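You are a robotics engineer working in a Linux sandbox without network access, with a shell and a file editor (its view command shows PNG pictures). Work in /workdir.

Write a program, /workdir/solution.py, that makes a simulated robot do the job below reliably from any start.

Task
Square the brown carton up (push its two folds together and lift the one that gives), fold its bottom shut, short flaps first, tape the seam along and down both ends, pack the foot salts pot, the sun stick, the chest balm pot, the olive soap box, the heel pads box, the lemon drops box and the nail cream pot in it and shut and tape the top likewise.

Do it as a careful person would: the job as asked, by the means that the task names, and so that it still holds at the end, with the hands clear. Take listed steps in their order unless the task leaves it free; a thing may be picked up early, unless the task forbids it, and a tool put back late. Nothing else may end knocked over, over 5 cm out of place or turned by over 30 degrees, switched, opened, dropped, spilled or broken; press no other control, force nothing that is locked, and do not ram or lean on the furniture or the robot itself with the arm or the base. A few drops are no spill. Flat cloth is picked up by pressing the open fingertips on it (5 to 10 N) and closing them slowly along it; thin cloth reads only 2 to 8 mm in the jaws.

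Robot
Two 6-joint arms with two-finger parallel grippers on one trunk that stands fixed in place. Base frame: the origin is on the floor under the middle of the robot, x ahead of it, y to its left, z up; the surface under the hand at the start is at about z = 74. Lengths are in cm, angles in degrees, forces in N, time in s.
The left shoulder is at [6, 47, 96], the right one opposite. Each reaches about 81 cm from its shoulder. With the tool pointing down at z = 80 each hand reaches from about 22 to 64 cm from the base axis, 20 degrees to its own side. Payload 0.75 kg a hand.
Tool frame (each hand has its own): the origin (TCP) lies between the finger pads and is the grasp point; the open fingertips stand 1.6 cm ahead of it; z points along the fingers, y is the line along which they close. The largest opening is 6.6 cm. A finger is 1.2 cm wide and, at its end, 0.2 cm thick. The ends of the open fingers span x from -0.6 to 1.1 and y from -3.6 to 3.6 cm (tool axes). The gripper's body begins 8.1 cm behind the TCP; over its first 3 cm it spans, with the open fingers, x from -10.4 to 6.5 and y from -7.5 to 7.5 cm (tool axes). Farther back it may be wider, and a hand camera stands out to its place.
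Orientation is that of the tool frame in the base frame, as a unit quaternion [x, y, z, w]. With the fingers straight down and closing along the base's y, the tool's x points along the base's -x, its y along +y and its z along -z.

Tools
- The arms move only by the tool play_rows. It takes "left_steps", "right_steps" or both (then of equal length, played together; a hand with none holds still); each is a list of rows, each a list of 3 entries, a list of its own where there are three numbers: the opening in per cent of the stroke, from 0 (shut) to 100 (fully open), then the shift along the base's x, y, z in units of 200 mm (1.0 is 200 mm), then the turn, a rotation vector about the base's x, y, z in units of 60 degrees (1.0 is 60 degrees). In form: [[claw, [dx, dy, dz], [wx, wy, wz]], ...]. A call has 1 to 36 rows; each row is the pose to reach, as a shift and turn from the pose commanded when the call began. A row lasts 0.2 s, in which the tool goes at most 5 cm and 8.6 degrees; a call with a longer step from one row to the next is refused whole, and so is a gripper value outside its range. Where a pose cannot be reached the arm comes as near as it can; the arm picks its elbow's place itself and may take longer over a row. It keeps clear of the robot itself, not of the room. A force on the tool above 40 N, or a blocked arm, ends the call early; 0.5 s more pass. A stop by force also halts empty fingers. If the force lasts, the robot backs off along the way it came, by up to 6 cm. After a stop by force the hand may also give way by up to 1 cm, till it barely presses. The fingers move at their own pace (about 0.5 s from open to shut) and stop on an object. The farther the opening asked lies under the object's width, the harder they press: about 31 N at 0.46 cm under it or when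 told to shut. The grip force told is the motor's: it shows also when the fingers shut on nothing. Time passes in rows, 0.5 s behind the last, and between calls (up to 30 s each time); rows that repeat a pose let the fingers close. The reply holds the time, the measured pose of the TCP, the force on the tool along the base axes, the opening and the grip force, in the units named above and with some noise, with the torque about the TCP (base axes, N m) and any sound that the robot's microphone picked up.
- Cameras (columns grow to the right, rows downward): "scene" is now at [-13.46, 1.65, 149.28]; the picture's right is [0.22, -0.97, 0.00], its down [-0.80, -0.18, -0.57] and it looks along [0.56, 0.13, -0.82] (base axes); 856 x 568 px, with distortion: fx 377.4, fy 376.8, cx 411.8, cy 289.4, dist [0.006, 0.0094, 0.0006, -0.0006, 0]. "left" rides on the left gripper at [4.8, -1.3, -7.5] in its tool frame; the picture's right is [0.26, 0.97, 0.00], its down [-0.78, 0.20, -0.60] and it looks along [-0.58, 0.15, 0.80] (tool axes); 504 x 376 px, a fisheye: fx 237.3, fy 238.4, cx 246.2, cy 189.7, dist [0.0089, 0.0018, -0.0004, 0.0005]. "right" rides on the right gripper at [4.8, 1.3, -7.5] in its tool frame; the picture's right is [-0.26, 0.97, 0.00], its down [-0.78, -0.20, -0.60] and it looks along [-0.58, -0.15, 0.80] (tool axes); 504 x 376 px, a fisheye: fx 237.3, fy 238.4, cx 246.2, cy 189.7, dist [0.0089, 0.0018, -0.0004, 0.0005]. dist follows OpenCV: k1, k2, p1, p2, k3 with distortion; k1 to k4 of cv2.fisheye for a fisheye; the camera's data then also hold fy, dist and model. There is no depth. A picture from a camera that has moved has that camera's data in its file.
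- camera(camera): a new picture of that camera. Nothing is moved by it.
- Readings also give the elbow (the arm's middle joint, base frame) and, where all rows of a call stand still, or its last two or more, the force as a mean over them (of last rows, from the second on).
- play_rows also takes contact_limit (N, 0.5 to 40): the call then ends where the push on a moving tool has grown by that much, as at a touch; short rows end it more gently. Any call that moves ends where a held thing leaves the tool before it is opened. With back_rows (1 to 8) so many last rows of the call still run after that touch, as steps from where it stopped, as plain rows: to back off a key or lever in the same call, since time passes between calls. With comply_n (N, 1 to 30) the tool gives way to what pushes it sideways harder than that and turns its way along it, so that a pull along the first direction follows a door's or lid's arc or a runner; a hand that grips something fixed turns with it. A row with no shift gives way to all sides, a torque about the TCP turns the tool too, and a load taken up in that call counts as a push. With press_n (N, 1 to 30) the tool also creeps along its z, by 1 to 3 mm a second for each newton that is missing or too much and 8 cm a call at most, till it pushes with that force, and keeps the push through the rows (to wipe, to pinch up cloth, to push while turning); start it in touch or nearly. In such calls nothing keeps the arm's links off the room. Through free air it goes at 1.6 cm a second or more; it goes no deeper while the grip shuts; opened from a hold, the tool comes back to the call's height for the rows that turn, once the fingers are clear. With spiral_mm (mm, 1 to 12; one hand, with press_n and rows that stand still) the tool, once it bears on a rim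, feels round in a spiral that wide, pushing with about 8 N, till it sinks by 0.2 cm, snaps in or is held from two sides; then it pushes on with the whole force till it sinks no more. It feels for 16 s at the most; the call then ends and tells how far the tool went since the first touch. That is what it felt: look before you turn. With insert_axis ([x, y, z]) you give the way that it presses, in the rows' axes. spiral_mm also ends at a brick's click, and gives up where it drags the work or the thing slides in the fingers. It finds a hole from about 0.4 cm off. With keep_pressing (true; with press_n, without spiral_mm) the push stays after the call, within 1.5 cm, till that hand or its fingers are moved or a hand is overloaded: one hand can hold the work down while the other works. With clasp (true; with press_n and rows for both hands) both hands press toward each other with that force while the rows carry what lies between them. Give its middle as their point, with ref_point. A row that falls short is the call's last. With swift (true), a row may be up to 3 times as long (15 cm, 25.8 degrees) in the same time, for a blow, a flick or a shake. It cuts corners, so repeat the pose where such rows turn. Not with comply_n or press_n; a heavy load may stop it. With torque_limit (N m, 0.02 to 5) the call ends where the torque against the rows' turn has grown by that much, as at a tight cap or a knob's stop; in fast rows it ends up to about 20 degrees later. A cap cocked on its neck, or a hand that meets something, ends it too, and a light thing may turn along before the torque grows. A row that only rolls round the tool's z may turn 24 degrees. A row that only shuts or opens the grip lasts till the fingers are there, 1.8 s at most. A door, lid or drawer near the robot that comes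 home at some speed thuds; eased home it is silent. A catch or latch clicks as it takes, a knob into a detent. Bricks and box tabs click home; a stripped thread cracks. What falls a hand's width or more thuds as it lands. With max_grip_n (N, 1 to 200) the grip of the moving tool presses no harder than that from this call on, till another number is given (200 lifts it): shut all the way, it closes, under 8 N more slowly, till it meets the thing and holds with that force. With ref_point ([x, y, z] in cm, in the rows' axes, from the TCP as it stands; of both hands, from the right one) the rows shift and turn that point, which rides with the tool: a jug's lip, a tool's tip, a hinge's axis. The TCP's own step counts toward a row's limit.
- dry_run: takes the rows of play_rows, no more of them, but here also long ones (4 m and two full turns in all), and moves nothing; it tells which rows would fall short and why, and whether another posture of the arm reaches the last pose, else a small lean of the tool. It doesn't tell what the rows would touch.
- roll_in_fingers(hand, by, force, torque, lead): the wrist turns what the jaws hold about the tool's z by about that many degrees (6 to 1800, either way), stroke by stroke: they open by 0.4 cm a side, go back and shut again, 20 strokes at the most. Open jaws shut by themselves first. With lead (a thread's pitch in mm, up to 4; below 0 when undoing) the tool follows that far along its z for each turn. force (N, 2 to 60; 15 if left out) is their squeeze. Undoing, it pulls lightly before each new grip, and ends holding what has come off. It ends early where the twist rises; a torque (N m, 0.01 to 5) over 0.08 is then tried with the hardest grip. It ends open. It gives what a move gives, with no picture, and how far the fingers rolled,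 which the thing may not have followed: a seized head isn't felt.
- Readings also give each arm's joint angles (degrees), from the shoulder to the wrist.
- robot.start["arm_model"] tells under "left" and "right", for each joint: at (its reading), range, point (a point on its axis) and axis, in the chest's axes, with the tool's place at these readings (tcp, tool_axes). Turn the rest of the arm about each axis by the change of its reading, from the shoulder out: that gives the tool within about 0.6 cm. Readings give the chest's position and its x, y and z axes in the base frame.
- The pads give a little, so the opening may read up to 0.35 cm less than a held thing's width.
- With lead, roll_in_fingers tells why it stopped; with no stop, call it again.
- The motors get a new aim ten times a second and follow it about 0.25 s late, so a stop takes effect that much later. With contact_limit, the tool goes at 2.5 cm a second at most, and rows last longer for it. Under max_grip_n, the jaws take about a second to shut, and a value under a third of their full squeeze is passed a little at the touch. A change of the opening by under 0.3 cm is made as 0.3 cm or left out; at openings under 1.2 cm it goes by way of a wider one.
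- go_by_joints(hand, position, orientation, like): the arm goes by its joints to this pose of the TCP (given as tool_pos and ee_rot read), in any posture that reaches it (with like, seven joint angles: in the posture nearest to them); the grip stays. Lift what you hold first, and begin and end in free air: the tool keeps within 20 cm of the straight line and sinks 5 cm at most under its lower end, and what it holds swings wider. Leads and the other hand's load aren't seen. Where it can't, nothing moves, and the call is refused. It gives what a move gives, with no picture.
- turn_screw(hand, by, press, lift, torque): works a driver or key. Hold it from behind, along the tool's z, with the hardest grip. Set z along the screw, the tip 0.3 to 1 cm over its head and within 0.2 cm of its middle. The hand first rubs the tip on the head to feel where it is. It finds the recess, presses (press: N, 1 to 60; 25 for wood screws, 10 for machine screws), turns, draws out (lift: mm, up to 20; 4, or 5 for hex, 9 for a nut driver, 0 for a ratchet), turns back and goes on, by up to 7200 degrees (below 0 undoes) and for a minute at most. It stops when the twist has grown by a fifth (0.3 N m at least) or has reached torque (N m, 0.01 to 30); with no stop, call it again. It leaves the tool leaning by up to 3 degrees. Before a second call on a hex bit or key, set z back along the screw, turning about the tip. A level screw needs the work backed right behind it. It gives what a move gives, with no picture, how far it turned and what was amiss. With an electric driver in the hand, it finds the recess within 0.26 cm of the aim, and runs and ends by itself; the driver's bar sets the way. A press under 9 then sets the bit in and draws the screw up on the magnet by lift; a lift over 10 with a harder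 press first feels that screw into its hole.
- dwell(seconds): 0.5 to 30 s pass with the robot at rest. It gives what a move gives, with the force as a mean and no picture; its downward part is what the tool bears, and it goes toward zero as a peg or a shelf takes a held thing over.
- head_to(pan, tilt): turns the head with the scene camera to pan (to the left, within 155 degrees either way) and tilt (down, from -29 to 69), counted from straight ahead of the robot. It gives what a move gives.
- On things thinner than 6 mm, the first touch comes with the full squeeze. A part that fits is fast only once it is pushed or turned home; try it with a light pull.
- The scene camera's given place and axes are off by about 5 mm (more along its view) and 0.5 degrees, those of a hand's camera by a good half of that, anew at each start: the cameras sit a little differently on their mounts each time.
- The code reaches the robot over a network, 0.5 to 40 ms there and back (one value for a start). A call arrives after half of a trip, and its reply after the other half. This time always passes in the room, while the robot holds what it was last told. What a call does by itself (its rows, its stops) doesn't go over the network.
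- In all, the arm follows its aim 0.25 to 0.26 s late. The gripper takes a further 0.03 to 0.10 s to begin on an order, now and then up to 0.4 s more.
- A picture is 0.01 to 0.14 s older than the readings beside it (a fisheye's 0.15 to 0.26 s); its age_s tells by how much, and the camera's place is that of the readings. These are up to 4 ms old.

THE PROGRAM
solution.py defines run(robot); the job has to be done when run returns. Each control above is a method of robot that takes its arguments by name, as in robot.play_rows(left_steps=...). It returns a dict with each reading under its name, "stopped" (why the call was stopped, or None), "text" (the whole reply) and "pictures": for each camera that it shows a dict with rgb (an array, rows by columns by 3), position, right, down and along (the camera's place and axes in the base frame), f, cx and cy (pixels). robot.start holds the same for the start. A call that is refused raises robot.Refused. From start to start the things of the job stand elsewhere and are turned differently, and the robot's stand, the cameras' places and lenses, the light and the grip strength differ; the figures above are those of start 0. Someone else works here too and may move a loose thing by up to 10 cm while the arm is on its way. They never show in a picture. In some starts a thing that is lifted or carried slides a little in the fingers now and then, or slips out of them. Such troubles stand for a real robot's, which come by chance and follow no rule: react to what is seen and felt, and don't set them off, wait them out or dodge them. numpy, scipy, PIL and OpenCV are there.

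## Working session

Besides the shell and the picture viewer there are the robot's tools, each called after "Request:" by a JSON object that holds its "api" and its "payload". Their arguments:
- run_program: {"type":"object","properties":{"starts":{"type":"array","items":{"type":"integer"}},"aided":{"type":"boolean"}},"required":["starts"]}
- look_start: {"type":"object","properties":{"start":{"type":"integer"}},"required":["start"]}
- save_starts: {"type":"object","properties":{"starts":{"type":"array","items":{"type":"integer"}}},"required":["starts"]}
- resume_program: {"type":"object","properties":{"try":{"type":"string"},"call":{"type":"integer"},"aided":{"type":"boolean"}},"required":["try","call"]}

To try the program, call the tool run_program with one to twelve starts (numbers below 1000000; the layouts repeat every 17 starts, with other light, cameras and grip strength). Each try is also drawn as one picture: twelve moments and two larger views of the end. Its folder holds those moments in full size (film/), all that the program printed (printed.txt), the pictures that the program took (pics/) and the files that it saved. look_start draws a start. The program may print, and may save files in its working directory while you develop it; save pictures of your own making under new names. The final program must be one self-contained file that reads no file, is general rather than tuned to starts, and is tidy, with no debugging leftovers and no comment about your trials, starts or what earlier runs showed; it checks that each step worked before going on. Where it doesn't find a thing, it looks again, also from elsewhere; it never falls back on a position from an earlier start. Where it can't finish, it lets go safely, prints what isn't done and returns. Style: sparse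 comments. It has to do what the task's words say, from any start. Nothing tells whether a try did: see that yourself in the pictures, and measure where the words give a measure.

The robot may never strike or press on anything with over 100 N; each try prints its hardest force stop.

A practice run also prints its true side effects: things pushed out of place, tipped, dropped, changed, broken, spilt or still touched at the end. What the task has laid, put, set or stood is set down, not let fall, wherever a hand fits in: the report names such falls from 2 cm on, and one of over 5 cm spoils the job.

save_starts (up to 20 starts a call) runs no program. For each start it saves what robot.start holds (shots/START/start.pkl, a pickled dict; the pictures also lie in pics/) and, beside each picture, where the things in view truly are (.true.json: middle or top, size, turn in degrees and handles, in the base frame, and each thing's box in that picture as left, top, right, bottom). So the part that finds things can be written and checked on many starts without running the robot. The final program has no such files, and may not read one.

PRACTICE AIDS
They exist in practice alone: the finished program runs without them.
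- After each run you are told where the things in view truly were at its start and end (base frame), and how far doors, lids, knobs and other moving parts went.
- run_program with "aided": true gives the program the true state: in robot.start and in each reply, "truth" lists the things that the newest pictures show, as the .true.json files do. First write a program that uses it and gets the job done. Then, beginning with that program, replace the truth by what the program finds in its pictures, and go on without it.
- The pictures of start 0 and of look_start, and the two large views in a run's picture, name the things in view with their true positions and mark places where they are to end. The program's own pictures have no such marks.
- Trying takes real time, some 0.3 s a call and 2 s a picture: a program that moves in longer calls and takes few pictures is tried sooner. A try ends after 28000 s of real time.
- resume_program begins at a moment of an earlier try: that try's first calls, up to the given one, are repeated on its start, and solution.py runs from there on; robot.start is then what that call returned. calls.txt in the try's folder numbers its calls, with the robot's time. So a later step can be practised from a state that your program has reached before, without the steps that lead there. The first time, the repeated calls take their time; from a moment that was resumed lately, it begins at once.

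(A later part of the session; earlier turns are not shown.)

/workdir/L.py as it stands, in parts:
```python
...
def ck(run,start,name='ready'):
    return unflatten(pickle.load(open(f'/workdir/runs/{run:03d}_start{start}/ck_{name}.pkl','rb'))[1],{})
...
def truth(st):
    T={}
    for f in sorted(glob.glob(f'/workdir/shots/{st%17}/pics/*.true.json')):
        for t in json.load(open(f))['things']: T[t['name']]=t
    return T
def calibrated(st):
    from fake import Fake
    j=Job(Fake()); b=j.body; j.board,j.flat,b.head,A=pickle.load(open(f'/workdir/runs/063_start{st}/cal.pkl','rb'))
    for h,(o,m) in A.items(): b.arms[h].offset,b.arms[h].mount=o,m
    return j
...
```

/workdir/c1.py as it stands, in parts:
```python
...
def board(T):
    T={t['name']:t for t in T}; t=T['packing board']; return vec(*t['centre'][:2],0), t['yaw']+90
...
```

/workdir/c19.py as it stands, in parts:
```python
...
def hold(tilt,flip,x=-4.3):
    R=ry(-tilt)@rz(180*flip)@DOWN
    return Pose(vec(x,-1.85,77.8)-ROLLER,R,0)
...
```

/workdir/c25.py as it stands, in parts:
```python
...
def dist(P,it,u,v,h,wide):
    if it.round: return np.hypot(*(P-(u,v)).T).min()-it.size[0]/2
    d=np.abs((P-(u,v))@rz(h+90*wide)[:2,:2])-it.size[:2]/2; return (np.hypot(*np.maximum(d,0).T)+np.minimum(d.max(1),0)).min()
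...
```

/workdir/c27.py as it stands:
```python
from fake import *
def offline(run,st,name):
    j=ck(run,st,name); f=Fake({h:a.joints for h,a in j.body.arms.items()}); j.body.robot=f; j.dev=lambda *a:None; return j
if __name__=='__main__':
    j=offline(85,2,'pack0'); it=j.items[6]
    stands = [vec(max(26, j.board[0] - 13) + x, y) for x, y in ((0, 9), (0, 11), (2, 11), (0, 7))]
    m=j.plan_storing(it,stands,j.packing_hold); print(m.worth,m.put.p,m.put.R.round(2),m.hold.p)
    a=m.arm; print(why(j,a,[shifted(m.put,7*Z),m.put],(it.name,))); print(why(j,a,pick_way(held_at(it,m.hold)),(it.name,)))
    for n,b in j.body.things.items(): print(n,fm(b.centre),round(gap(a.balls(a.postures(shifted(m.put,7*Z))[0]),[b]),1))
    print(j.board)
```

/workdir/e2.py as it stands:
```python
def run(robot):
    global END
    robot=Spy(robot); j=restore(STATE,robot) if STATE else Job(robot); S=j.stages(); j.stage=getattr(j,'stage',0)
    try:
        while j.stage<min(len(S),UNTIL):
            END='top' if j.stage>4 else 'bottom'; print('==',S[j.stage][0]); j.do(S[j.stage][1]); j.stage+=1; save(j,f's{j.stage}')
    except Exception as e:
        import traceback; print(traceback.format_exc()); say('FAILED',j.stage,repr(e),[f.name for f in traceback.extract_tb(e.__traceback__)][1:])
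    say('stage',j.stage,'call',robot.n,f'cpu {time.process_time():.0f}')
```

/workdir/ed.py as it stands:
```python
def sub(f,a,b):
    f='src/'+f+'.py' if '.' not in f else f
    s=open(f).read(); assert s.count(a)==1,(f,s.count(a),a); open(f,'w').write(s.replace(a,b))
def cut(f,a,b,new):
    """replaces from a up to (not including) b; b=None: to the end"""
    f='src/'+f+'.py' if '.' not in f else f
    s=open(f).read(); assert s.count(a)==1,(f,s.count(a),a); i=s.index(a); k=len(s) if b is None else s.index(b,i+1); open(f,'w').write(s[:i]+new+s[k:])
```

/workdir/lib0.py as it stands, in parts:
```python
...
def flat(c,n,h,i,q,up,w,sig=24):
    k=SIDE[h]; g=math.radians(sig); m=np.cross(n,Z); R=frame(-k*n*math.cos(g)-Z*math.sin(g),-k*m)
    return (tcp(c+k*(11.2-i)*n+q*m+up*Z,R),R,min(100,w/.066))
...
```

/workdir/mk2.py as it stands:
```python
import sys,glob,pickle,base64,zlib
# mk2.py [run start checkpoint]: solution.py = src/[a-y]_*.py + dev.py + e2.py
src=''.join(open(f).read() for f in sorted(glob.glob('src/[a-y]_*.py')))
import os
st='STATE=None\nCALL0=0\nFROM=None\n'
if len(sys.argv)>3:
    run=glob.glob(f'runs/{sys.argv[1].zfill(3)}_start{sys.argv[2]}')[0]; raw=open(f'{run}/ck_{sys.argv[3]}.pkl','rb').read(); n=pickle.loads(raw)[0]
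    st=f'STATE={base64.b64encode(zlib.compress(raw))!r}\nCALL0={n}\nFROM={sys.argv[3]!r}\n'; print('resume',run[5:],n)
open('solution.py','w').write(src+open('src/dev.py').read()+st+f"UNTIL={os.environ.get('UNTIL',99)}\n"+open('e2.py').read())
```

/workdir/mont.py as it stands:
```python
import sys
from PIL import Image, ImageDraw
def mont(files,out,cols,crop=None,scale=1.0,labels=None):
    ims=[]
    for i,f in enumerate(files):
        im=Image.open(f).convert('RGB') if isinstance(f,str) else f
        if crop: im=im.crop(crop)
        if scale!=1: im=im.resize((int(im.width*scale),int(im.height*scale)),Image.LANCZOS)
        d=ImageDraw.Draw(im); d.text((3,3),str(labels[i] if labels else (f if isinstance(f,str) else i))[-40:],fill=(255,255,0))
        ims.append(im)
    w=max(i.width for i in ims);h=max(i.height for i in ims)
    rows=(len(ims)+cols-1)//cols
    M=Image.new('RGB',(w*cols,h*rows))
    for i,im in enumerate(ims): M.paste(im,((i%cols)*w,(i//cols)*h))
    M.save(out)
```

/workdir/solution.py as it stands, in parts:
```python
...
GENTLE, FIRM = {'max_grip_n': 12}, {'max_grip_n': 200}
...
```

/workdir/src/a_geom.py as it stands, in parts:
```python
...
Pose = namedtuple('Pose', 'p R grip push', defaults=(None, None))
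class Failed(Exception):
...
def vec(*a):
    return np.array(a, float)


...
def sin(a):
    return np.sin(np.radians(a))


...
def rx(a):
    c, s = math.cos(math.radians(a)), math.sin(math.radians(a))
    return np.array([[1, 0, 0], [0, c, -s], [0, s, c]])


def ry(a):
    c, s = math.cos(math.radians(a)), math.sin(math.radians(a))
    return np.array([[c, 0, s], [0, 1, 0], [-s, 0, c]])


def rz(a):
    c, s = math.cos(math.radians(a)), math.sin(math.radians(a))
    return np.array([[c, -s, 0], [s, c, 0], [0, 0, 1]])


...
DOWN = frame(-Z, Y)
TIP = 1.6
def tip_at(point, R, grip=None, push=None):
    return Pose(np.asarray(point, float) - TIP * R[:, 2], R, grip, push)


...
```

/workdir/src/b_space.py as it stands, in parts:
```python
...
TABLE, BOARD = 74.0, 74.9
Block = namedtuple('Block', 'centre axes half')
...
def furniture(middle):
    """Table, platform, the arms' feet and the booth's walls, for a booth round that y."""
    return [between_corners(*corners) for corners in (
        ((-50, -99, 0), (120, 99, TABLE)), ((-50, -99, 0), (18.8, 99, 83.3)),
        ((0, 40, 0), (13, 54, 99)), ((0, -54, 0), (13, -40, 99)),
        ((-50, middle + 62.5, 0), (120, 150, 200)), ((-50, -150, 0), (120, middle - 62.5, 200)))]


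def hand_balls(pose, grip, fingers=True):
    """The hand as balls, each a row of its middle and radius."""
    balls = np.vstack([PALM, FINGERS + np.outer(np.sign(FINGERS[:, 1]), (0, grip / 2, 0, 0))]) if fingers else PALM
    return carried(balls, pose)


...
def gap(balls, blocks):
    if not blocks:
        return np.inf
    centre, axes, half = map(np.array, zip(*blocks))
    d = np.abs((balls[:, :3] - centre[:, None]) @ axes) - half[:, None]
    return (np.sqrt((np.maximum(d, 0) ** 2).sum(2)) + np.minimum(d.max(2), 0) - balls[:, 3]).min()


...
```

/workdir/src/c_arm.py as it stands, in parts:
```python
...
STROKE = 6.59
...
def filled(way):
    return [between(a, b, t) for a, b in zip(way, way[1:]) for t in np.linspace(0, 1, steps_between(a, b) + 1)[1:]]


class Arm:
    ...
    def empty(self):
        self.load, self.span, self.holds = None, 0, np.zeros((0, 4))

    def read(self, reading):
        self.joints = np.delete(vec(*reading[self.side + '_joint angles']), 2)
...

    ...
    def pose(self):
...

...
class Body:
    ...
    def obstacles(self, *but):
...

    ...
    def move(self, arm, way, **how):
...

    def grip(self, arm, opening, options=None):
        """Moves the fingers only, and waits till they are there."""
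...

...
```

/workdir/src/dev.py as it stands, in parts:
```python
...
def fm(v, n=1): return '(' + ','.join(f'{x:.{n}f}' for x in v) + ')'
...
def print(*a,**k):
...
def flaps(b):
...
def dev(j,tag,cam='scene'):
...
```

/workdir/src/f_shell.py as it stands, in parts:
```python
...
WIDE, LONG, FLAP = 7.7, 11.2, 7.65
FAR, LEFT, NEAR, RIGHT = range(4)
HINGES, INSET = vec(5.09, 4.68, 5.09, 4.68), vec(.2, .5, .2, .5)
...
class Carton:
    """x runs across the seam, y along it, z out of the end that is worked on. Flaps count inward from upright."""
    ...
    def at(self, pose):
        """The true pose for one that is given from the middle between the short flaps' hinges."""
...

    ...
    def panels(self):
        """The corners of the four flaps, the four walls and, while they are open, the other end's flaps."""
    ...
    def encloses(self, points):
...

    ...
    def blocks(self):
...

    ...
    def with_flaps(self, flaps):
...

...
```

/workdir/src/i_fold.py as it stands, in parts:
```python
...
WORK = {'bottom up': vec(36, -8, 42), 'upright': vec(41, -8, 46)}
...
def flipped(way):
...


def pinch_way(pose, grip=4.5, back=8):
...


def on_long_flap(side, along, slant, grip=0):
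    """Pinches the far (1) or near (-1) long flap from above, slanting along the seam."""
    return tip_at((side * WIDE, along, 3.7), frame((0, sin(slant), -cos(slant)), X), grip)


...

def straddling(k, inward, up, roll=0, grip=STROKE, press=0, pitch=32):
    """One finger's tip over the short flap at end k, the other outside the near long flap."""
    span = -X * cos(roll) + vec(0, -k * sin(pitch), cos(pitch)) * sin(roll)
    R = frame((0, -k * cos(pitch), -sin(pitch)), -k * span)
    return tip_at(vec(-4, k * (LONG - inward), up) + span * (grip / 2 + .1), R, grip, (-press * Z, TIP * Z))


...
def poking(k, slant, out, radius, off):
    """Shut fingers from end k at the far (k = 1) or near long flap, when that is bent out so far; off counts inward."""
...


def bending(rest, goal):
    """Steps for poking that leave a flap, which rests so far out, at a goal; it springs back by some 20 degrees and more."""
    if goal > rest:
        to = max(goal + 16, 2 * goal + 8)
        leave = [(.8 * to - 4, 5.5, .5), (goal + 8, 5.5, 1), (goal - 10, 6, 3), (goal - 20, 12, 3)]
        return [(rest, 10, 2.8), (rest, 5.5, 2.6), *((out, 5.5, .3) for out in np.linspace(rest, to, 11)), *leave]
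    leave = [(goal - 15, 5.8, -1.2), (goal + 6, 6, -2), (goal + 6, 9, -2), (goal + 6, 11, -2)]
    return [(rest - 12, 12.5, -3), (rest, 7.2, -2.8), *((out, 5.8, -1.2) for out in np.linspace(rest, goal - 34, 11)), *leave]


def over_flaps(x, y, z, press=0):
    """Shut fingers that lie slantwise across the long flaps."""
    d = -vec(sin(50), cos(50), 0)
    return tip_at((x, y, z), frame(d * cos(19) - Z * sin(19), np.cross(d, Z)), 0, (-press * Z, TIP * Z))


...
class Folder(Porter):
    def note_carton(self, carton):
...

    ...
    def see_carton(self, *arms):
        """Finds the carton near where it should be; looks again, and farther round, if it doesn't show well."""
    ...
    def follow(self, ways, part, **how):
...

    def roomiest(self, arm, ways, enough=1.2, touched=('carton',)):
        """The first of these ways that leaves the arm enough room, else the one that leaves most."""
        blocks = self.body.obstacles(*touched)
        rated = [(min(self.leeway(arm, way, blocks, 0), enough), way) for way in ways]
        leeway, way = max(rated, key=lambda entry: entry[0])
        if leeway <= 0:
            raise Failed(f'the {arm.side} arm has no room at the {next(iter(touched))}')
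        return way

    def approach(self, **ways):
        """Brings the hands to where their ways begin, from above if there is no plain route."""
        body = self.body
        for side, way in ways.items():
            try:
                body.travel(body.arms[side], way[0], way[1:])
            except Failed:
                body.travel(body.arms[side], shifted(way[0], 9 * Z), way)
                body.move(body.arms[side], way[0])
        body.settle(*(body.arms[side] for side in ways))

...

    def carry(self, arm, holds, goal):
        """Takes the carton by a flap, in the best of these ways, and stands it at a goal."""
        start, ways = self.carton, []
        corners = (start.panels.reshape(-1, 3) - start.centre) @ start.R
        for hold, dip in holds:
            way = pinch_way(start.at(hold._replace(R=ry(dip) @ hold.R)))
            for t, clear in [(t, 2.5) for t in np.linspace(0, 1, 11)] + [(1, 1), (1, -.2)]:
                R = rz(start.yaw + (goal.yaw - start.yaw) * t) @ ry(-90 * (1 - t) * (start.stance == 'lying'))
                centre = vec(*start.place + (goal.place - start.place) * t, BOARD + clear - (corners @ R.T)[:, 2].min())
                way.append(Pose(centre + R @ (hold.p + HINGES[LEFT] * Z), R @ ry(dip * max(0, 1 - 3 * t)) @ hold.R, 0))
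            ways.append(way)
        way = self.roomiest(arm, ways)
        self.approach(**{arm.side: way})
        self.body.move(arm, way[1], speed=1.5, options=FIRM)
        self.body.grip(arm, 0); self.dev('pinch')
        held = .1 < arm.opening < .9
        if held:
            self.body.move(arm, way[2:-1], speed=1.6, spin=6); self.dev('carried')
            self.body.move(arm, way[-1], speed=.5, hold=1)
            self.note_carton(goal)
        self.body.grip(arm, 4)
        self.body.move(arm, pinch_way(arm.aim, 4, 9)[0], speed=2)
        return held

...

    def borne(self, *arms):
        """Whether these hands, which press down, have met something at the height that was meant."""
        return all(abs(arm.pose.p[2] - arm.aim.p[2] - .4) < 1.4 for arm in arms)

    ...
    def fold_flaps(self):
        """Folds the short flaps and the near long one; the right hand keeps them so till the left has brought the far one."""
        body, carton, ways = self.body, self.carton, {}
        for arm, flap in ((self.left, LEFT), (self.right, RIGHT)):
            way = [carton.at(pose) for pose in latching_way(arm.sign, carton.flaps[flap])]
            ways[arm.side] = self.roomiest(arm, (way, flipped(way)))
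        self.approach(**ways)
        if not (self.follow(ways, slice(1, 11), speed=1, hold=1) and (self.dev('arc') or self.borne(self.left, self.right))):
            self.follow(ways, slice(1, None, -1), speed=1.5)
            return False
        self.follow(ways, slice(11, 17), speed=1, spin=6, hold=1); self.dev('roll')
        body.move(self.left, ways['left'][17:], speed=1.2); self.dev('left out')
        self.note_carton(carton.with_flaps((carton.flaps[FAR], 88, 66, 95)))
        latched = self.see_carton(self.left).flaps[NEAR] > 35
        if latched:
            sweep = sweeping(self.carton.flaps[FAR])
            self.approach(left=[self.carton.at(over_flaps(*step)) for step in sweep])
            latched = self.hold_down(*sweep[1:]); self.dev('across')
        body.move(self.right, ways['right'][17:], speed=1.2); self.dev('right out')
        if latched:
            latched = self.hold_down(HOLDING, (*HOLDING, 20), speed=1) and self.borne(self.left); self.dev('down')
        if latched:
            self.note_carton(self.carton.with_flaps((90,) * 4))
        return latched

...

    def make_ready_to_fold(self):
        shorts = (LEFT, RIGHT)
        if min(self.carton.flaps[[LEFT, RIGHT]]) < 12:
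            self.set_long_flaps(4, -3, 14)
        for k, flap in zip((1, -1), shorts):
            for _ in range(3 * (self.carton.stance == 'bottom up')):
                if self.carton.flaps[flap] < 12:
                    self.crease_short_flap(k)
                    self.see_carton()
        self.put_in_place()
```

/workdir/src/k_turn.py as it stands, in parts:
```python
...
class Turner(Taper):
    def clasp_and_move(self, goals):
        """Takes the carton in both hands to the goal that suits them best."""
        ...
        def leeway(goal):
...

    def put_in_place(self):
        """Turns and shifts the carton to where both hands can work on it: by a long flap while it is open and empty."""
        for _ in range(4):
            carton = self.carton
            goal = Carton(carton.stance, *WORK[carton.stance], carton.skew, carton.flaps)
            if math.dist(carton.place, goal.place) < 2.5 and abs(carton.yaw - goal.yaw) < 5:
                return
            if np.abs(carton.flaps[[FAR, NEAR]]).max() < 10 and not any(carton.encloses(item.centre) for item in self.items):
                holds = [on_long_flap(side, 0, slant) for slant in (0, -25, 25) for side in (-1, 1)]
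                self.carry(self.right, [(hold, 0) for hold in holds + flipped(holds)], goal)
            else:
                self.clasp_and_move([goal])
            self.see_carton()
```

```bash
cd /workdir && cat > c34.py <<'E'
from c27 import *
import collections
j0=offline(97,0,'s2')
def setup(st,skew,dy=0,dyaw=0):
    j=calibrated(st); b=j.body; b.furniture=furniture(j.board[1]); b.furniture.insert(0, Block(vec(*j.board[:2], TABLE), rz(j.board[2]), vec(17, 47, BOARD - TABLE)))
    d=vec(*(j.board-j0.board)[:2],0)
    b.things={n:k._replace(centre=k.centre+d) for n,k in j0.body.things.items()}
    j.note_carton(Carton('lying', *(rz(j.flat[2]) @ (0, 5.5+dy, 0))[:2] + j.flat[:2], j.flat[2]+dyaw, skew)); return j
def way_of(j,hold,dip,goal):
    start=j.carton; corners = (start.panels.reshape(-1, 3) - start.centre) @ start.R
    way = pinch_way(start.at(hold._replace(R=ry(dip) @ hold.R)))
    for t, clear in [(t, 2.5) for t in np.linspace(0, 1, 11)] + [(1, 1), (1, -.2)]:
        R = rz(start.yaw + (goal.yaw - start.yaw) * t) @ ry(-90 * (1 - t) * (start.stance == 'lying'))
        centre = vec(*start.place + (goal.place - start.place) * t, BOARD + clear - (corners @ R.T)[:, 2].min())
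        way.append(Pose(centre + R @ (hold.p + HINGES[LEFT] * Z), R @ ry(dip * max(0, 1 - 3 * t)) @ hold.R, 0))
    return way
if __name__=='__main__':
  for st in range(17):
    for skew,dy in ((3,0),(10,-3)):
        j=setup(st,skew,dy); goal=Carton('bottom up', *WORK['bottom up'], skew); res=[]
        for slant,along,dip,fl in itertools.product((-15,-30,-45,-55),(2.5,0,-2.5,-5),(0,8,15,22),(0,1)):
            h=on_long_flap(1,along-WIDE*sin(skew),slant); h=flipped([h])[0] if fl else h
            w=way_of(j,h,dip,goal); P=j.carton.blocks()[1:]
            g=min(gap(hand_balls(p,4.5),P) for p in filled(w[:2]))
            if g<0: continue
            res.append((round(min(j.leeway(j.left,w,j.body.obstacles('carton'),0),g,1.2),1),slant,along,dip,fl))
        res.sort(key=lambda r:(-r[0],r[3],abs(r[2])))
        print(st,skew,fm(j.carton.numbers[:3]),sum(r[0]>.5 for r in res),*[tuple(map(float,r)) for r in res[:2]])
E
OMP_NUM_THREADS=1 python c34.py
```

```text
0 3 (42.6,1.7,-0.1) 25 (1.2, -30.0, 0.0, 15.0, 0.0) (1.2, -45.0, 0.0, 15.0, 1.0)
0 10 (42.6,-1.3,-0.1) 23 (1.2, -30.0, 0.0, 15.0, 0.0) (1.2, -45.0, 0.0, 15.0, 1.0)Traceback (most recent call last):
  File "/workdir/c34.py", line 20, in <module>
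    j=setup(st,skew,dy); goal=Carton('bottom up', *WORK['bottom up'], skew); res=[]
  File "/workdir/c34.py", line 5, in setup
    j=calibrated(st); b=j.body; b.furniture=furniture(j.board[1]); b.furniture.insert(0, Block(vec(*j.board[:2], TABLE), rz(j.board[2]), vec(17, 47, BOARD - TABLE)))
  File "/workdir/L.py", line 69, in calibrated
    j=Job(Fake()); b=j.body; j.board,j.flat,b.head,A=pickle.load(open(f'/workdir/runs/063_start{st}/cal.pkl','rb'))
                                                                 ~~~~^^^^^^^^^^^^^^^^^^^^^^^^^^^^^^^^^^^^^^^^^^^^^
FileNotFoundError: [Errno 2] No such file or directory: '/workdir/runs/063_start1/cal.pkl'
```

```bash
cd /workdir && ls -d runs/063* | tr '\n' ' '; python - <<'E'
from L import *
for st in range(17):
    T=truth(st); b=[t for n,t in T.items() if 'board' in n]; c=T['brown carton']
    print(st,b[0].get('top') or b[0].get('centre'),b[0].get('yaw'),c['centre'],c['yaw'])
j=ck(97,0,'s1'); print(j.board,j.flat)
E
```

```text
runs/063_start0 runs/063_start10 runs/063_start13 runs/063_start16 runs/063_start2 runs/063_start3 runs/063_start7 runs/063_start9 0 [42.1, -3.7, 74.4] -90.0 [42.1, 3.8, 75.1] -90.0Traceback (most recent call last):
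  File "<stdin>", line 3, in <module>
KeyError: 'brown carton'
```

```bash
cd /workdir && python - <<'E'
from L import *
for st in range(17):
    T=truth(st); b=[t for n,t in T.items() if 'board' in n]; c=T.get('brown carton') or {}
    print(st,b and (b[0].get('top') or b[0].get('centre')),b and b[0].get('yaw'),c.get('centre'),c.get('yaw'),T.get('brown carton front wall',{}).get('pivot') if not c else '')
j=ck(97,0,'s1'); print(j.board,j.flat)
E
```

```text
0 [42.1, -3.7, 74.4] -90.0 [42.1, 3.8, 75.1] -90.0 
1 [37.5, -1.5, 74.4] -90.0 None None None
2 [37.5, -6.5, 74.4] -90.0 None None None
3 [40.8, -6.1, 74.4] -88.0 None None None
4 [42.5, -1.5, 74.4] -90.0 None None None
5 [41.5, 3.0, 74.4] -89.0 [41.3, 10.5, 75.1] -89.0 
6 [41.6, -0.3, 74.4] -89.0 [41.5, 7.2, 75.1] -89.0 
7 [40.7, -6.9, 74.4] -88.0 None None None
8 [41.2, -1.3, 74.4] -89.0 None None None
9 [42.5, -5.3, 74.4] -89.0 None None None
10 [41.3, 1.1, 74.4] -89.0 None None None
11 [36.2, -3.0, 74.4] -89.0 [36.0, 4.5, 75.1] -89.0 
12 [36.7, -3.4, 74.4] -89.0 None None None
13 [37.1, -2.4, 74.4] -90.0 None None None
14 [42.5, -6.5, 74.4] -90.0 None None None
15 [41.9, 1.3, 74.4] -87.0 None None None
16 [42.5, -6.5, 74.4] -90.0 None None None
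[42.64 -3.7  -0.22] [42.63 -3.8  -0.13]
```

```bash
cd /workdir && python - <<'E'
s=open('c34.py').read()
s=s.replace("j=calibrated(st); b=j.body;","j=offline(97,0,'s2'); t=[t for n,t in truth(st).items() if 'board' in n][0]; j.board=j.flat=vec(*(t.get('top') or t['centre'])[:2],t['yaw']+90); b=j.body;")
s=s.replace("for st in range(17):","for st in (0,2,5,11,13,15,16):").replace("(2.5,0,-2.5,-5),(0,8,15,22)","(2.5,0,-2.5,-4.5),(0,8,15,22)").replace("res[:2]","res[:3]")
open('c34.py','w').write(s)
E
OMP_NUM_THREADS=1 python c34.py
```

```text
0 3 (42.1,1.8,0.0) 25 (1.2, -30.0, 0.0, 15.0, 0.0) (1.2, -45.0, 0.0, 15.0, 1.0) (1.2, -15.0, 2.5, 15.0, 0.0)
0 10 (42.1,-1.2,0.0) 23 (1.2, -30.0, 0.0, 15.0, 0.0) (1.2, -45.0, 0.0, 15.0, 1.0) (1.2, -30.0, -2.5, 15.0, 0.0)
2 3 (37.5,-1.0,0.0) 15 (1.2, -30.0, 0.0, 15.0, 0.0) (1.2, -45.0, 0.0, 15.0, 1.0) (1.2, -15.0, 2.5, 15.0, 0.0)
2 10 (37.5,-4.0,0.0) 15 (1.2, -30.0, 0.0, 15.0, 0.0) (1.2, -45.0, 0.0, 15.0, 1.0) (1.2, -30.0, -2.5, 15.0, 0.0)
5 3 (41.4,8.5,1.0) 28 (1.2, -30.0, 0.0, 15.0, 0.0) (1.2, -45.0, 0.0, 15.0, 1.0) (1.2, -15.0, 2.5, 15.0, 0.0)
5 10 (41.5,5.5,1.0) 25 (1.2, -30.0, 0.0, 15.0, 0.0) (1.2, -45.0, 0.0, 15.0, 1.0) (1.2, -15.0, 2.5, 15.0, 0.0)
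11 3 (36.1,2.5,1.0) 21 (1.2, -30.0, 0.0, 15.0, 0.0) (1.2, -15.0, 2.5, 15.0, 0.0) (1.2, -30.0, -2.5, 15.0, 0.0)
11 10 (36.2,-0.5,1.0) 15 (1.2, -30.0, 0.0, 15.0, 0.0) (1.2, -30.0, -2.5, 15.0, 0.0) (1.2, -30.0, 0.0, 22.0, 0.0)
13 3 (37.1,3.1,0.0) 21 (1.2, -30.0, 0.0, 15.0, 0.0) (1.2, -45.0, 0.0, 15.0, 1.0) (1.2, -15.0, 2.5, 15.0, 0.0)
13 10 (37.1,0.1,0.0) 15 (1.2, -30.0, 0.0, 15.0, 0.0) (1.2, -45.0, 0.0, 15.0, 1.0) (1.2, -30.0, -2.5, 15.0, 0.0)
15 3 (41.6,6.8,3.0) 28 (1.2, -30.0, 0.0, 15.0, 0.0) (1.2, -45.0, 0.0, 15.0, 1.0) (1.2, -15.0, 2.5, 15.0, 0.0)
15 10 (41.8,3.8,3.0) 25 (1.2, -30.0, 0.0, 15.0, 0.0) (1.2, -45.0, 0.0, 15.0, 1.0) (1.2, -30.0, -2.5, 15.0, 0.0)
16 3 (42.5,-1.0,0.0) 24 (1.2, -30.0, 0.0, 15.0, 0.0) (1.2, -45.0, 0.0, 15.0, 1.0) (1.2, -30.0, -2.5, 15.0, 0.0)
16 10 (42.5,-4.0,0.0) 20 (1.2, -30.0, 0.0, 15.0, 0.0) (1.2, -45.0, 0.0, 15.0, 1.0) (1.2, -45.0, 2.5, 15.0, 1.0)
```

```bash
cd /workdir && python - <<'E'
from ed import *
cut('i_fold','def on_long_flap','def straddling','''def on_flap(flap, bend, lean=0, along=0, radius=4.5, grip=0, tilt=None):
    """Pinches a flap that is bent inward so far. Lean turns the hand in the flap's plane, tilt is its own bend."""
    F = rz(90 * (flap - LEFT))
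    hinge = vec(along, (WIDE, LONG)[flap % 2], HINGES[flap] - HINGES[LEFT])
    return tip_at(F @ (hinge + rx(bend) @ (0, 0, radius)), F @ rx(bend if tilt is None else tilt) @ ry(lean) @ DOWN, grip)


def twisting(flap, rest, goal, lean, tilt):
    """Pinches a flap with the hand tilted so much more, and bends it past a goal, to which it springs back."""
    k = np.sign(goal - rest)
    peak, press = rest + k * (abs(goal - rest) + 7.6) / .53, (-8 * (k < 0) * Z, TIP * Z)

    def pinch(bend, tilt=None):
        return on_flap(flap, bend, lean, -.6 * sin(lean), tilt=tilt)

    way = pinch_way(pinch(rest, rest + k * tilt), STROKE, 7) + [pinch(rest + k * tilt / 2, rest + k * tilt)]
    way += [pinch(bend)._replace(push=press) for bend in (rest + k * max(tilt, 25), (rest + 3 * peak) / 4 + k * 2, peak)]
    return way + [pinch((2 * goal + peak) / 3), *pinch_way(pinch(goal + 5 * k), 4, 9)[::-1]]


''')
cut('i_fold','def bending','def over_flaps','''def bending_out(rest, goal):
    """Steps for poking that leave a flap, which rests so far out, at a goal; it springs back by some 20 degrees and more."""
    to = max(goal + 19, 2 * goal + 8)
    leave = [(.8 * to - 4, 5.5, .5), (goal + 8, 5.5, 1), (goal - 10, 6, 3), (goal - 20, 12, 3)]
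    return [(rest, 10, 2.8), (rest, 5.5, 2.6), *((out, 5.5, .3) for out in np.linspace(rest, to, 11)), *leave]


def bending_in(rest, goal):
    leave = [(goal - 15, 5.8, -1.2), (goal + 6, 6, -2), (goal + 6, 9, -2), (goal + 6, 11, -2)]
    return [(rest - 12, 12.5, -3), (rest, 7.2, -2.8), *((out, 5.8, -1.2) for out in np.linspace(rest, goal - 34, 11)), *leave]


''')
E
cat > c35.py <<'E'
from c27 import *
j=offline(97,0,'c304'); print(j.carton.numbers)
for stance in ('bottom up','upright'):
  for flap,rest,goal in ((LEFT,0,25),(RIGHT,0,25),(FAR,3,-6),(NEAR,3,-6),(FAR,-25,-5),(NEAR,-25,-5)):
    fl=np.zeros(4); fl[flap]=rest
    j.note_carton(Carton(stance,*WORK[stance],0,fl)); P=[b for i,b in enumerate(j.carton.blocks()) if i!=flap and i!=flap+4]
    res=[]
    for arm in (j.right,j.left):
      for tilt,lean,f in itertools.product((0,10,20,30),(0,-20,20,-40,40),(0,1)):
        w=twisting(flap,rest,goal,lean,tilt); w=[j.carton.at(p) for p in (flipped(w) if f else w)]
        g=min(gap(hand_balls(p,p.grip),P) for p in filled(w))
        res.append((round(j.leeway(arm,w,j.body.obstacles('carton'),0),1),round(g,1),arm.side[0],tilt,lean,f))
    print(stance,flap,rest,goal)
    for s in 'rl':
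        R=[r for r in res if r[2]==s]; first=max(R[10:],key=lambda r:min(r[0],1.2)); best=max(R,key=lambda r:min(r[0],r[1],1.2))
        print('   first',*first,' best',*best,' n',sum(min(r[:2])>.5 for r in R))
E
OMP_NUM_THREADS=1 python c35.py
```

```text
[37.92 -9.75 41.87 14.82  3.16  3.47  1.7  -1.2 ]
bottom up 1 0 25
   first 3.9 -1.7 r 10 0 0  best 1.3 -0.7 r 20 -20 1  n 0
   first -1 -1.7 l 10 0 0  best -1 -0.7 l 0 -20 1  n 0
bottom up 3 0 25
   first 3.1 -1.7 r 10 0 1  best 1.4 -0.7 r 10 20 0  n 0
   first -1 -1.7 l 10 0 0  best -1 -0.7 l 0 -20 1  n 0
bottom up 0 3 -6
   first -1 7.5 r 10 0 0  best -1 7.4 r 0 0 0  n 0
   first 4.5 3.9 l 10 -20 0  best 3.7 3.8 l 0 -20 0  n 7
bottom up 2 3 -6
   first 5.8 7.5 r 10 0 0  best 4.6 7.4 r 0 0 0  n 34
   first 2.9 1.7 l 10 40 0  best 2.9 1.6 l 0 40 0  n 5
bottom up 0 -25 -5
   first -1 3.2 r 10 0 0  best -1 3.2 r 0 0 0  n 0
   first 2.7 2.8 l 10 -20 0  best 2.7 2.8 l 0 -20 0  n 5
bottom up 2 -25 -5
   first 1.3 3.2 r 10 0 0  best 1.3 3.2 r 0 0 0  n 28
   first 1.4 1.1 l 10 40 0  best 1.4 1.1 l 0 40 0  n 4
upright 1 0 25
   first 3.4 -1.7 r 10 0 0  best 2.4 -0.7 r 20 -20 1  n 0
   first -1 -1.7 l 10 0 0  best -1 -0.7 l 0 -20 1  n 0
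upright 3 0 25
   first 3.1 -1.7 r 10 0 1  best 0.9 -0.7 r 10 20 0  n 0
   first -1 -1.7 l 10 0 0  best -1 -0.7 l 0 -20 1  n 0
upright 0 3 -6
   first -1 7.5 r 10 0 0  best -1 7.4 r 0 0 0  n 0
   first 3.4 3.9 l 10 -20 0  best 3.3 3.8 l 0 -20 0  n 9
upright 2 3 -6
   first 5.5 7.5 r 10 0 0  best 5.5 7.4 r 0 0 0  n 34
   first 0.7 1.7 l 10 40 0  best 0.7 1.6 l 0 40 0  n 5
upright 0 -25 -5
   first -1 3.2 r 10 0 0  best -1 3.2 r 0 0 0  n 0
   first 1.2 2.8 l 10 -20 0  best 1.2 2.8 l 0 -20 0  n 6
upright 2 -25 -5
   first 2.1 3.2 r 10 0 0  best 2.1 3.2 r 0 0 0  n 32
   first 2.5 -0.7 l 10 40 1  best 1.4 -0.7 l 0 40 1  n 0
```

```bash
cd /workdir && sed -i 's/along=0, radius=4.5, grip=0/along=0, radius=5.2, grip=0/' src/i_fold.py && cat > c35.py <<'E'
from c27 import *
j=offline(97,0,'c304'); print(j.carton.numbers)
for pl in ((36,-8,42),(38,-10,47),(34,-6,37)):
  for flap,rest,goal in ((LEFT,0,22),(RIGHT,0,22)):
    fl=np.zeros(4); fl[flap]=rest
    j.note_carton(Carton('bottom up',*pl,0,fl)); P=[b for i,b in enumerate(j.carton.blocks()) if i!=flap and i!=flap+4]
    res=[]
    for arm in (j.right,):
      for tilt,lean,f in itertools.product((10,20,30),(0,-8,8,-14,14,-20,20),(0,1)):
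        w=twisting(flap,rest,goal,lean,tilt); w=[j.carton.at(p) for p in (flipped(w) if f else w)]
        g=min(gap(hand_balls(p,p.grip),P) for p in filled(w))
        res.append((round(j.leeway(arm,w,j.body.obstacles('carton'),0),1),round(g,1),tilt,lean,f))
    res.sort(key=lambda r:-min(r[0],r[1],1.2)); print(pl,flap,*[' '.join(map(str,r))+' |' for r in res[:5]])
E
OMP_NUM_THREADS=1 python c35.py
```

```text
[37.92 -9.75 41.87 14.82  3.16  3.47  1.7  -1.2 ]
(36, -8, 42) 1 1.6 0.8 20 -14 1 | 3.2 0.8 30 -14 1 | 1.3 0.5 20 -20 1 | 3.2 0.5 30 -20 1 | 1.8 0.3 20 -8 1 |
(36, -8, 42) 3 1.2 0.8 10 14 0 | 3.1 0.8 20 14 0 | 3.6 0.8 30 14 0 | 1.3 0.5 10 20 0 | 3.4 0.5 20 20 0 |
(38, -10, 47) 1 2.0 0.8 20 -14 1 | 3.6 0.8 30 -14 1 | 2.0 0.5 20 -20 1 | 3.7 0.5 30 -20 1 | 2.1 0.3 20 -8 1 |
(38, -10, 47) 3 0.8 0.8 10 14 0 | 2.8 0.8 20 14 0 | 4.2 0.8 30 14 0 | 0.7 0.5 10 20 0 | 2.9 0.5 20 20 0 |
(34, -6, 37) 1 1.0 0.8 20 -14 1 | 2.7 0.8 30 -14 1 | 2.4 0.5 30 -20 1 | 1.5 0.3 20 -8 1 | 2.9 0.3 30 -8 1 |
(34, -6, 37) 3 1.6 0.8 10 14 0 | 2.6 0.8 20 14 0 | 2.6 0.8 30 14 0 | 1.9 0.5 10 20 0 | 3.6 0.5 20 20 0 |
```

```bash
cd /workdir && python - <<'E'
from ed import *
cut('i_fold','def twisting','def straddling','''def overbend(rest, goal):
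    """How far a flap has to be bent, so that it springs back to a goal."""
    return rest + (goal - rest + 7.6) / .53


def twisting(flap, rest, goal, lean, tilt):
    """Pinches a flap with the hand tilted so much more, and bends it inward."""
    def pinch(bend, tilt=None):
        return on_flap(flap, bend, lean, -.6 * sin(lean), tilt=tilt)

    peak = overbend(rest, goal)
    way = pinch_way(pinch(rest, rest + tilt), STROKE, 7) + [pinch(rest + tilt / 2, rest + tilt)]
    way += [pinch(bend) for bend in (*np.linspace(rest + max(tilt, 25), peak, 3), (goal + peak) / 2)]
    return way + pinch_way(pinch(goal + 6), 4, 9)[::-1]


''')
sub('i_fold','''    """Steps for poking that leave a flap, which rests so far out, at a goal; it springs back by some 20 degrees and more."""
    to = max(goal + 19, 2 * goal + 8)''','''    """Steps for poking that leave a flap, which rests so far out, at a goal."""
    to = max(overbend(rest, goal), 2 * goal + 8)''')
cut('i_fold','    def roomiest','    def approach','''    def roomiest(self, arm, ways, enough=1.2, touched=('carton',), spare=lambda way: np.inf):
        """The first of these ways that leaves the arm enough room, else the one that leaves most."""
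        blocks, best, most = self.body.obstacles(*touched), None, 0
        for way in ways:
            room_left = min(enough, spare(way))
            if room_left > most:
                room_left = min(room_left, self.leeway(arm, way, blocks, most))
            if room_left > most:
                best, most = way, room_left
        if best is None:
            raise Failed(f'the {arm.side} arm has no room at the {next(iter(touched))}')
        return best

    def beside(self, flap, way):
        """The room between a hand that works on this flap and the other flaps."""
        others = [block for i, block in enumerate(self.carton.blocks()[:4]) if i != flap]
        return min(gap(hand_balls(pose, pose.grip), others) for pose in filled(way))

''')
cut('i_fold','    def carry','    def borne','''    def carry(self, arm, flap, holds, goal):
        """Takes the carton by a flap, in the best of these ways, and stands it at a goal."""
        start, ways = self.carton, []
        corners = (start.panels.reshape(-1, 3) - start.centre) @ start.R
        for hold, dip in holds:
            way = pinch_way(start.at(hold._replace(R=ry(dip) @ hold.R)))
            for t, clear in [(t, 2.5) for t in np.linspace(0, 1, 11)] + [(1, 1), (1, -.2)]:
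                R = rz(start.yaw + (goal.yaw - start.yaw) * t) @ ry(-90 * (1 - t) * (start.stance == 'lying'))
                centre = vec(*start.place + (goal.place - start.place) * t, BOARD + clear - (corners @ R.T)[:, 2].min())
                way.append(Pose(centre + R @ (hold.p + HINGES[LEFT] * Z), R @ ry(dip * max(0, 1 - 3 * t)) @ hold.R, 0))
            ways.append(way)
        way = self.roomiest(arm, ways, spare=lambda way: self.beside(flap, way[:2]))
        self.approach(**{arm.side: way})
        self.body.move(arm, way[1], speed=1.5, options=FIRM)
        self.body.grip(arm, 0); self.dev('pinch')
        held = .1 < arm.opening < .9
        if held:
            self.body.move(arm, way[2:-1], speed=1.6, spin=6); self.dev('carried')
            self.body.move(arm, way[-1], speed=.5, hold=1)
            self.note_carton(goal)
        self.body.grip(arm, 4)
        self.body.move(arm, pinch_way(arm.aim, 4, 9)[0], speed=2)
        return held

    def stand_up(self):
        skew = self.carton.skew
        holds = [on_flap(FAR, 0, lean, along + WIDE * sin(skew), 3.3) for lean, along in ((-30, 0), (-15, -2.5), (-45, 0), (-30, 2.5))]
        holds = [(hold, dip) for dip in (0, 8, 15, 22) for hold in holds + flipped(holds)]
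        held = self.carton.stance != 'lying' or self.carry(self.left, FAR, holds, Carton('bottom up', *WORK['bottom up'], skew))
        self.see_carton()
        if not held:
            raise Failed('the hand missed the flap')

    def twist(self, flap, goal):
        """Pinches a flap and bends it inward: a push would tip the carton, or fold the tube flat. Says whether it gave."""
        body, carton = self.body, self.carton
        arm = self.left if flap == FAR else self.right
        ways = [twisting(flap, carton.flaps[flap], goal, lean, tilt) for tilt in (10, 20, 30) for lean in (0, -14, 14, -25, 25)]
        ways = [[carton.at(pose) for pose in each] for way in ways for each in (way, flipped(way))]
        way = self.roomiest(arm, ways, spare=lambda way: self.beside(flap, way) + .5)
        self.approach(**{arm.side: way})
        body.move(arm, way[1], speed=2, options=FIRM)
        body.move(arm, way[2], hold=3); self.dev('pinch')
        gave = body.move(arm, way[3], speed=1, spin=4) and arm.opening < .9; self.dev('begun')
        if gave:
            body.move(arm, way[4:6], speed=1, spin=4, hold=2); self.dev('twist')
            body.move(arm, way[6:8], speed=1, spin=5, hold=2)
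            self.note_carton(carton.with_flaps(np.where(np.arange(4) == flap, goal, carton.flaps)))
        body.move(arm, way[8:] if gave else way[1::-1], speed=2)
        self.see_carton()
        return gave

    def poke(self, bending, goals):
        """Bends both long flaps at once, so that the pushes cancel; the goals count outward."""
        carton, ways = self.carton, {}
        for arm, flap, goal in zip((self.left, self.right), (FAR, NEAR), goals):
            options = [[carton.at(poking(arm.sign, slant, *step)) for step in bending(-carton.flaps[flap], goal)]
                       for slant in ((55, -30), (45, -40), (60, 0))]
            ways[arm.side] = self.roomiest(arm, options + [flipped(way) for way in options])
        self.approach(**ways)
        self.follow(ways, slice(1, 2), speed=1.5); self.dev('in')
        self.follow(ways, slice(2, -4), speed=.9, hold=2); self.dev('bent')
        self.follow(ways, slice(-4, None), speed=1.5)
        self.note_carton(carton.with_flaps((-goals[0], carton.flaps[LEFT], -goals[1], carton.flaps[RIGHT])))
        self.see_carton()

    def set_long_flaps(self, goal, least, most):
        """Bends the long flaps to a goal, counted outward, unless they are between these angles."""
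        for _ in range(6):
            out = -self.carton.flaps[[FAR, NEAR]]
            if out.min() < least:
                self.poke(bending_out, np.maximum(out, goal))
            elif out.max() <= most:
                return
            elif out.min() > goal + 20:
                self.poke(bending_in, (goal, goal))
            else:
                self.twist((FAR, NEAR)[out.argmax()], -goal)
        raise Failed('the long flaps do not stay where they are bent')

''')
sub('i_fold','self.follow(ways, slice(1, None, -1), speed=1.5)','self.follow(ways, slice(9, None, -1), speed=1.2)')
s=open('src/i_fold.py').read(); i=s.index('    def make_ready_to_fold')
open('src/i_fold.py','w').write(s[:i]+'''    def make_ready_to_fold(self):
        """Gets the long flaps out of the short ones' way, and braces the open tube by creasing those."""
        self.put_in_place(2)
        self.set_long_flaps(5, -1 if self.carton.flaps[[LEFT, RIGHT]].min() < 12 else -15, 14)
        for flap in (LEFT, RIGHT) * 3 * (self.carton.stance == 'bottom up'):
            if self.carton.flaps[flap] < 12 and not self.twist(flap, 22):
                self.set_long_flaps(7, 3, 14)
        if self.carton.stance == 'bottom up' and self.carton.flaps[[LEFT, RIGHT]].min() < 12:
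            raise Failed('the short flaps do not bend')
        self.put_in_place()
''')
s=open('src/k_turn.py').read(); i=s.index('    def put_in_place')
open('src/k_turn.py','w').write(s[:i]+'''    def put_in_place(self, slack=1):
        """Turns and shifts the carton to where both hands can work on it: by a long flap while it is open and empty."""
        for _ in range(4):
            carton = self.carton
            goal = Carton(carton.stance, *WORK[carton.stance], carton.skew, carton.flaps)
            if math.dist(carton.place, goal.place) < 2.5 * slack and abs(carton.yaw - goal.yaw) < 5 * slack:
                return
            if abs(carton.flaps[NEAR]) < 35 and not any(carton.encloses(item.centre) for item in self.items):
                holds = [on_flap(NEAR, carton.flaps[NEAR], lean, radius=3.3) for lean in (0, -25, 25)]
                self.carry(self.right, NEAR, [(hold, 0) for hold in holds + flipped(holds)], goal)
            else:
                self.clasp_and_move([goal])
            self.see_carton()
''')
E
cat > c36.py <<'E'
from c27 import *
j=offline(97,0,'c304'); j.see_carton=lambda *a:j.carton
for name,c in (('far off',Carton('bottom up',39.2,-23.6,82,11,(2,31,-12,0))),('near',Carton('bottom up',30,-21.6,90,0,(2,31,-12,0))),('up',Carton('upright',39,-7,-10)),('up',Carton('upright',39,-7,-30)),('up',Carton('upright',36,-4,0)),('b',Carton('bottom up',44,-2,42)),('b',Carton('bottom up',30,0,30))):
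    j.note_carton(c)
    try: j.put_in_place(); print(name,'ok')
    except Failed as e: print(name,e)
E
OMP_NUM_THREADS=1 python c36.py; python mk2.py 97 0 s2
```

```text
far off ok
near ok
up ok
up ok
up ok
b ok
b ok
resume 097_start0 231
```

```bash
cd /workdir && UNTIL=6 python mk2.py 97 0 c304
```

```text
resume 097_start0 304
```

Request:
{"api": "resume_program", "payload": {"try": "097_start0", "call": 304, "aided": true}}

```text
start 0: the program ran to its end; ended at 803 s after 240 calls; force stops 0; side effects: pk carton back bottom is still touched; pk gun is still touched; picture: runs/098_start0/film.png
truly, at the start (base frame, cm): brown carton middle [42.1, 3.8, 75.1], turned -90.0 degrees; foot salts pot middle [58.0, 31.0, 78.6], turned 7.0 degrees; brown carton inside top [37.6, 3.8, 82.7], turned -90.0 degrees; sun stick middle [66.0, -32.1, 75.7], turned -95.0 degrees; chest balm pot middle [47.1, 28.7, 77.0], turned 162.0 degrees; olive soap box middle [39.6, 19.2, 78.6], turned -70.0 degrees; heel pads box middle [57.5, -9.6, 78.4], turned -106.0 degrees; lemon drops box middle [42.0, -31.5, 77.9], turned 17.0 degrees; nail cream pot middle [34.1, 29.8, 77.4], turned 127.0 degrees; brown carton back bottom flap middle [33.2, -11.2, 76.0], turned to 0.0 degrees (shut 90.0, open 0.0); brown carton back wall middle [42.1, -11.2, 76.0], turned to 178.0 degrees (shut 90.0, open 0.0); packing board middle [42.1, -3.7, 74.4], turned -90.0 degrees; brown carton front bottom flap middle [33.2, 3.8, 75.1], turned to 0.0 degrees (shut 90.0, open 0.0); brown carton left bottom flap middle [33.6, 7.3, 75.7], turned to 0.0 degrees (shut 90.0, open 0.0); brown carton back top flap middle [50.9, -11.2, 76.0], turned to 0.0 degrees (shut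 90.0, open 0.0); brown carton left wall middle [42.1, 7.3, 75.7], turned to 2.0 degrees (shut 90.0, open 0.0)
truly, at the end (base frame, cm): brown carton middle [30.3, -13.4, 87.5], turned -48.0 degrees; foot salts pot middle [53.6, 38.3, 78.6], turned 112.0 degrees; sun stick middle [52.3, -55.4, 77.9], turned 135.0 degrees; chest balm pot middle [45.2, 38.3, 77.0], turned -94.0 degrees; olive soap box middle [37.3, 38.3, 78.6], turned -1.0 degrees; heel pads box middle [44.4, -55.6, 77.5], turned -180.0 degrees; lemon drops box middle [35.5, -55.2, 77.0], turned -89.0 degrees; nail cream pot middle [29.1, 38.4, 77.4], turned -142.0 degrees; brown carton back bottom flap middle [38.7, -5.5, 92.6], turned to 90.3 degrees (shut 90.0, open 0.0); brown carton back wall middle [41.5, -2.9, 87.5], turned to 88.9 degrees (shut 90.0, open 0.0); red tape gun middle [36.6, -8.4, 108.5], turned -46.0 degrees; brown carton left bottom flap middle [31.0, -2.7, 92.2], turned to 90.0 degrees (shut 90.0, open 0.0); brown carton right bottom flap middle [40.8, -13.7, 92.2], turned to 90.0 degrees (shut 90.0, open 0.0); brown carton front bottom flap middle [31.8, -12.1, 95.9], turned to 31.5 degrees (shut 90.0, open 0.0); brown carton left wall middle [28.4, 0.1, 87.5], turned to 91.1 degrees (shut 90.0, open 0.0); brown carton back top flap middle [41.5, -2.9, 78.7], turned to 0.5 degrees (shut 90.0, open 0.0)
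truly, parts that move: brown carton back bottom flap turns from 90 (shut) to 0 (open) degrees: 0 at the start, -13.6 to 90.4 on the way, 90.3 at the end; brown carton back wall turns from 90 (shut) to 0 (open) degrees: 178 at the start, 45 to 178 on the way, 88.9 at the end; brown carton front bottom flap turns from 90 (shut) to 0 (open) degrees: 0 at the start, -17.2 to 56.3 on the way, 31.5 at the end; brown carton left bottom flap turns from 90 (shut) to 0 (open) degrees: 0 at the start, 0 to 111.6 on the way, 90 at the end; brown carton back top flap turns from 90 (shut) to 0 (open) degrees: 0 at the start, -1.6 to 1.3 on the way, 0.5 at the end; brown carton left wall turns from 90 (shut) to 0 (open) degrees: 2 at the start, 2 to 135 on the way, 91.1 at the end; brown carton left top flap turns from 90 (shut) to 0 (open) degrees: 0 at the start, 0 to 0 on the way, -0 at the end; brown carton front top flap turns from 90 (shut) to 0 (open) degrees: 0 at the start, -2.6 to 1.7 on the way, 0.5 at the end
Once more: the right arm does not reach [ 20.  13. 108.].
Once more: the right arm does not reach [ 20.  13. 108.].
FAILED 4 Failed('the right arm does not reach [ 18.  14. 108.]') ['do', 'seal', 'lay_strip', 'roll', 'move', 'go']
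stage 4 call 544 cpu 15
```

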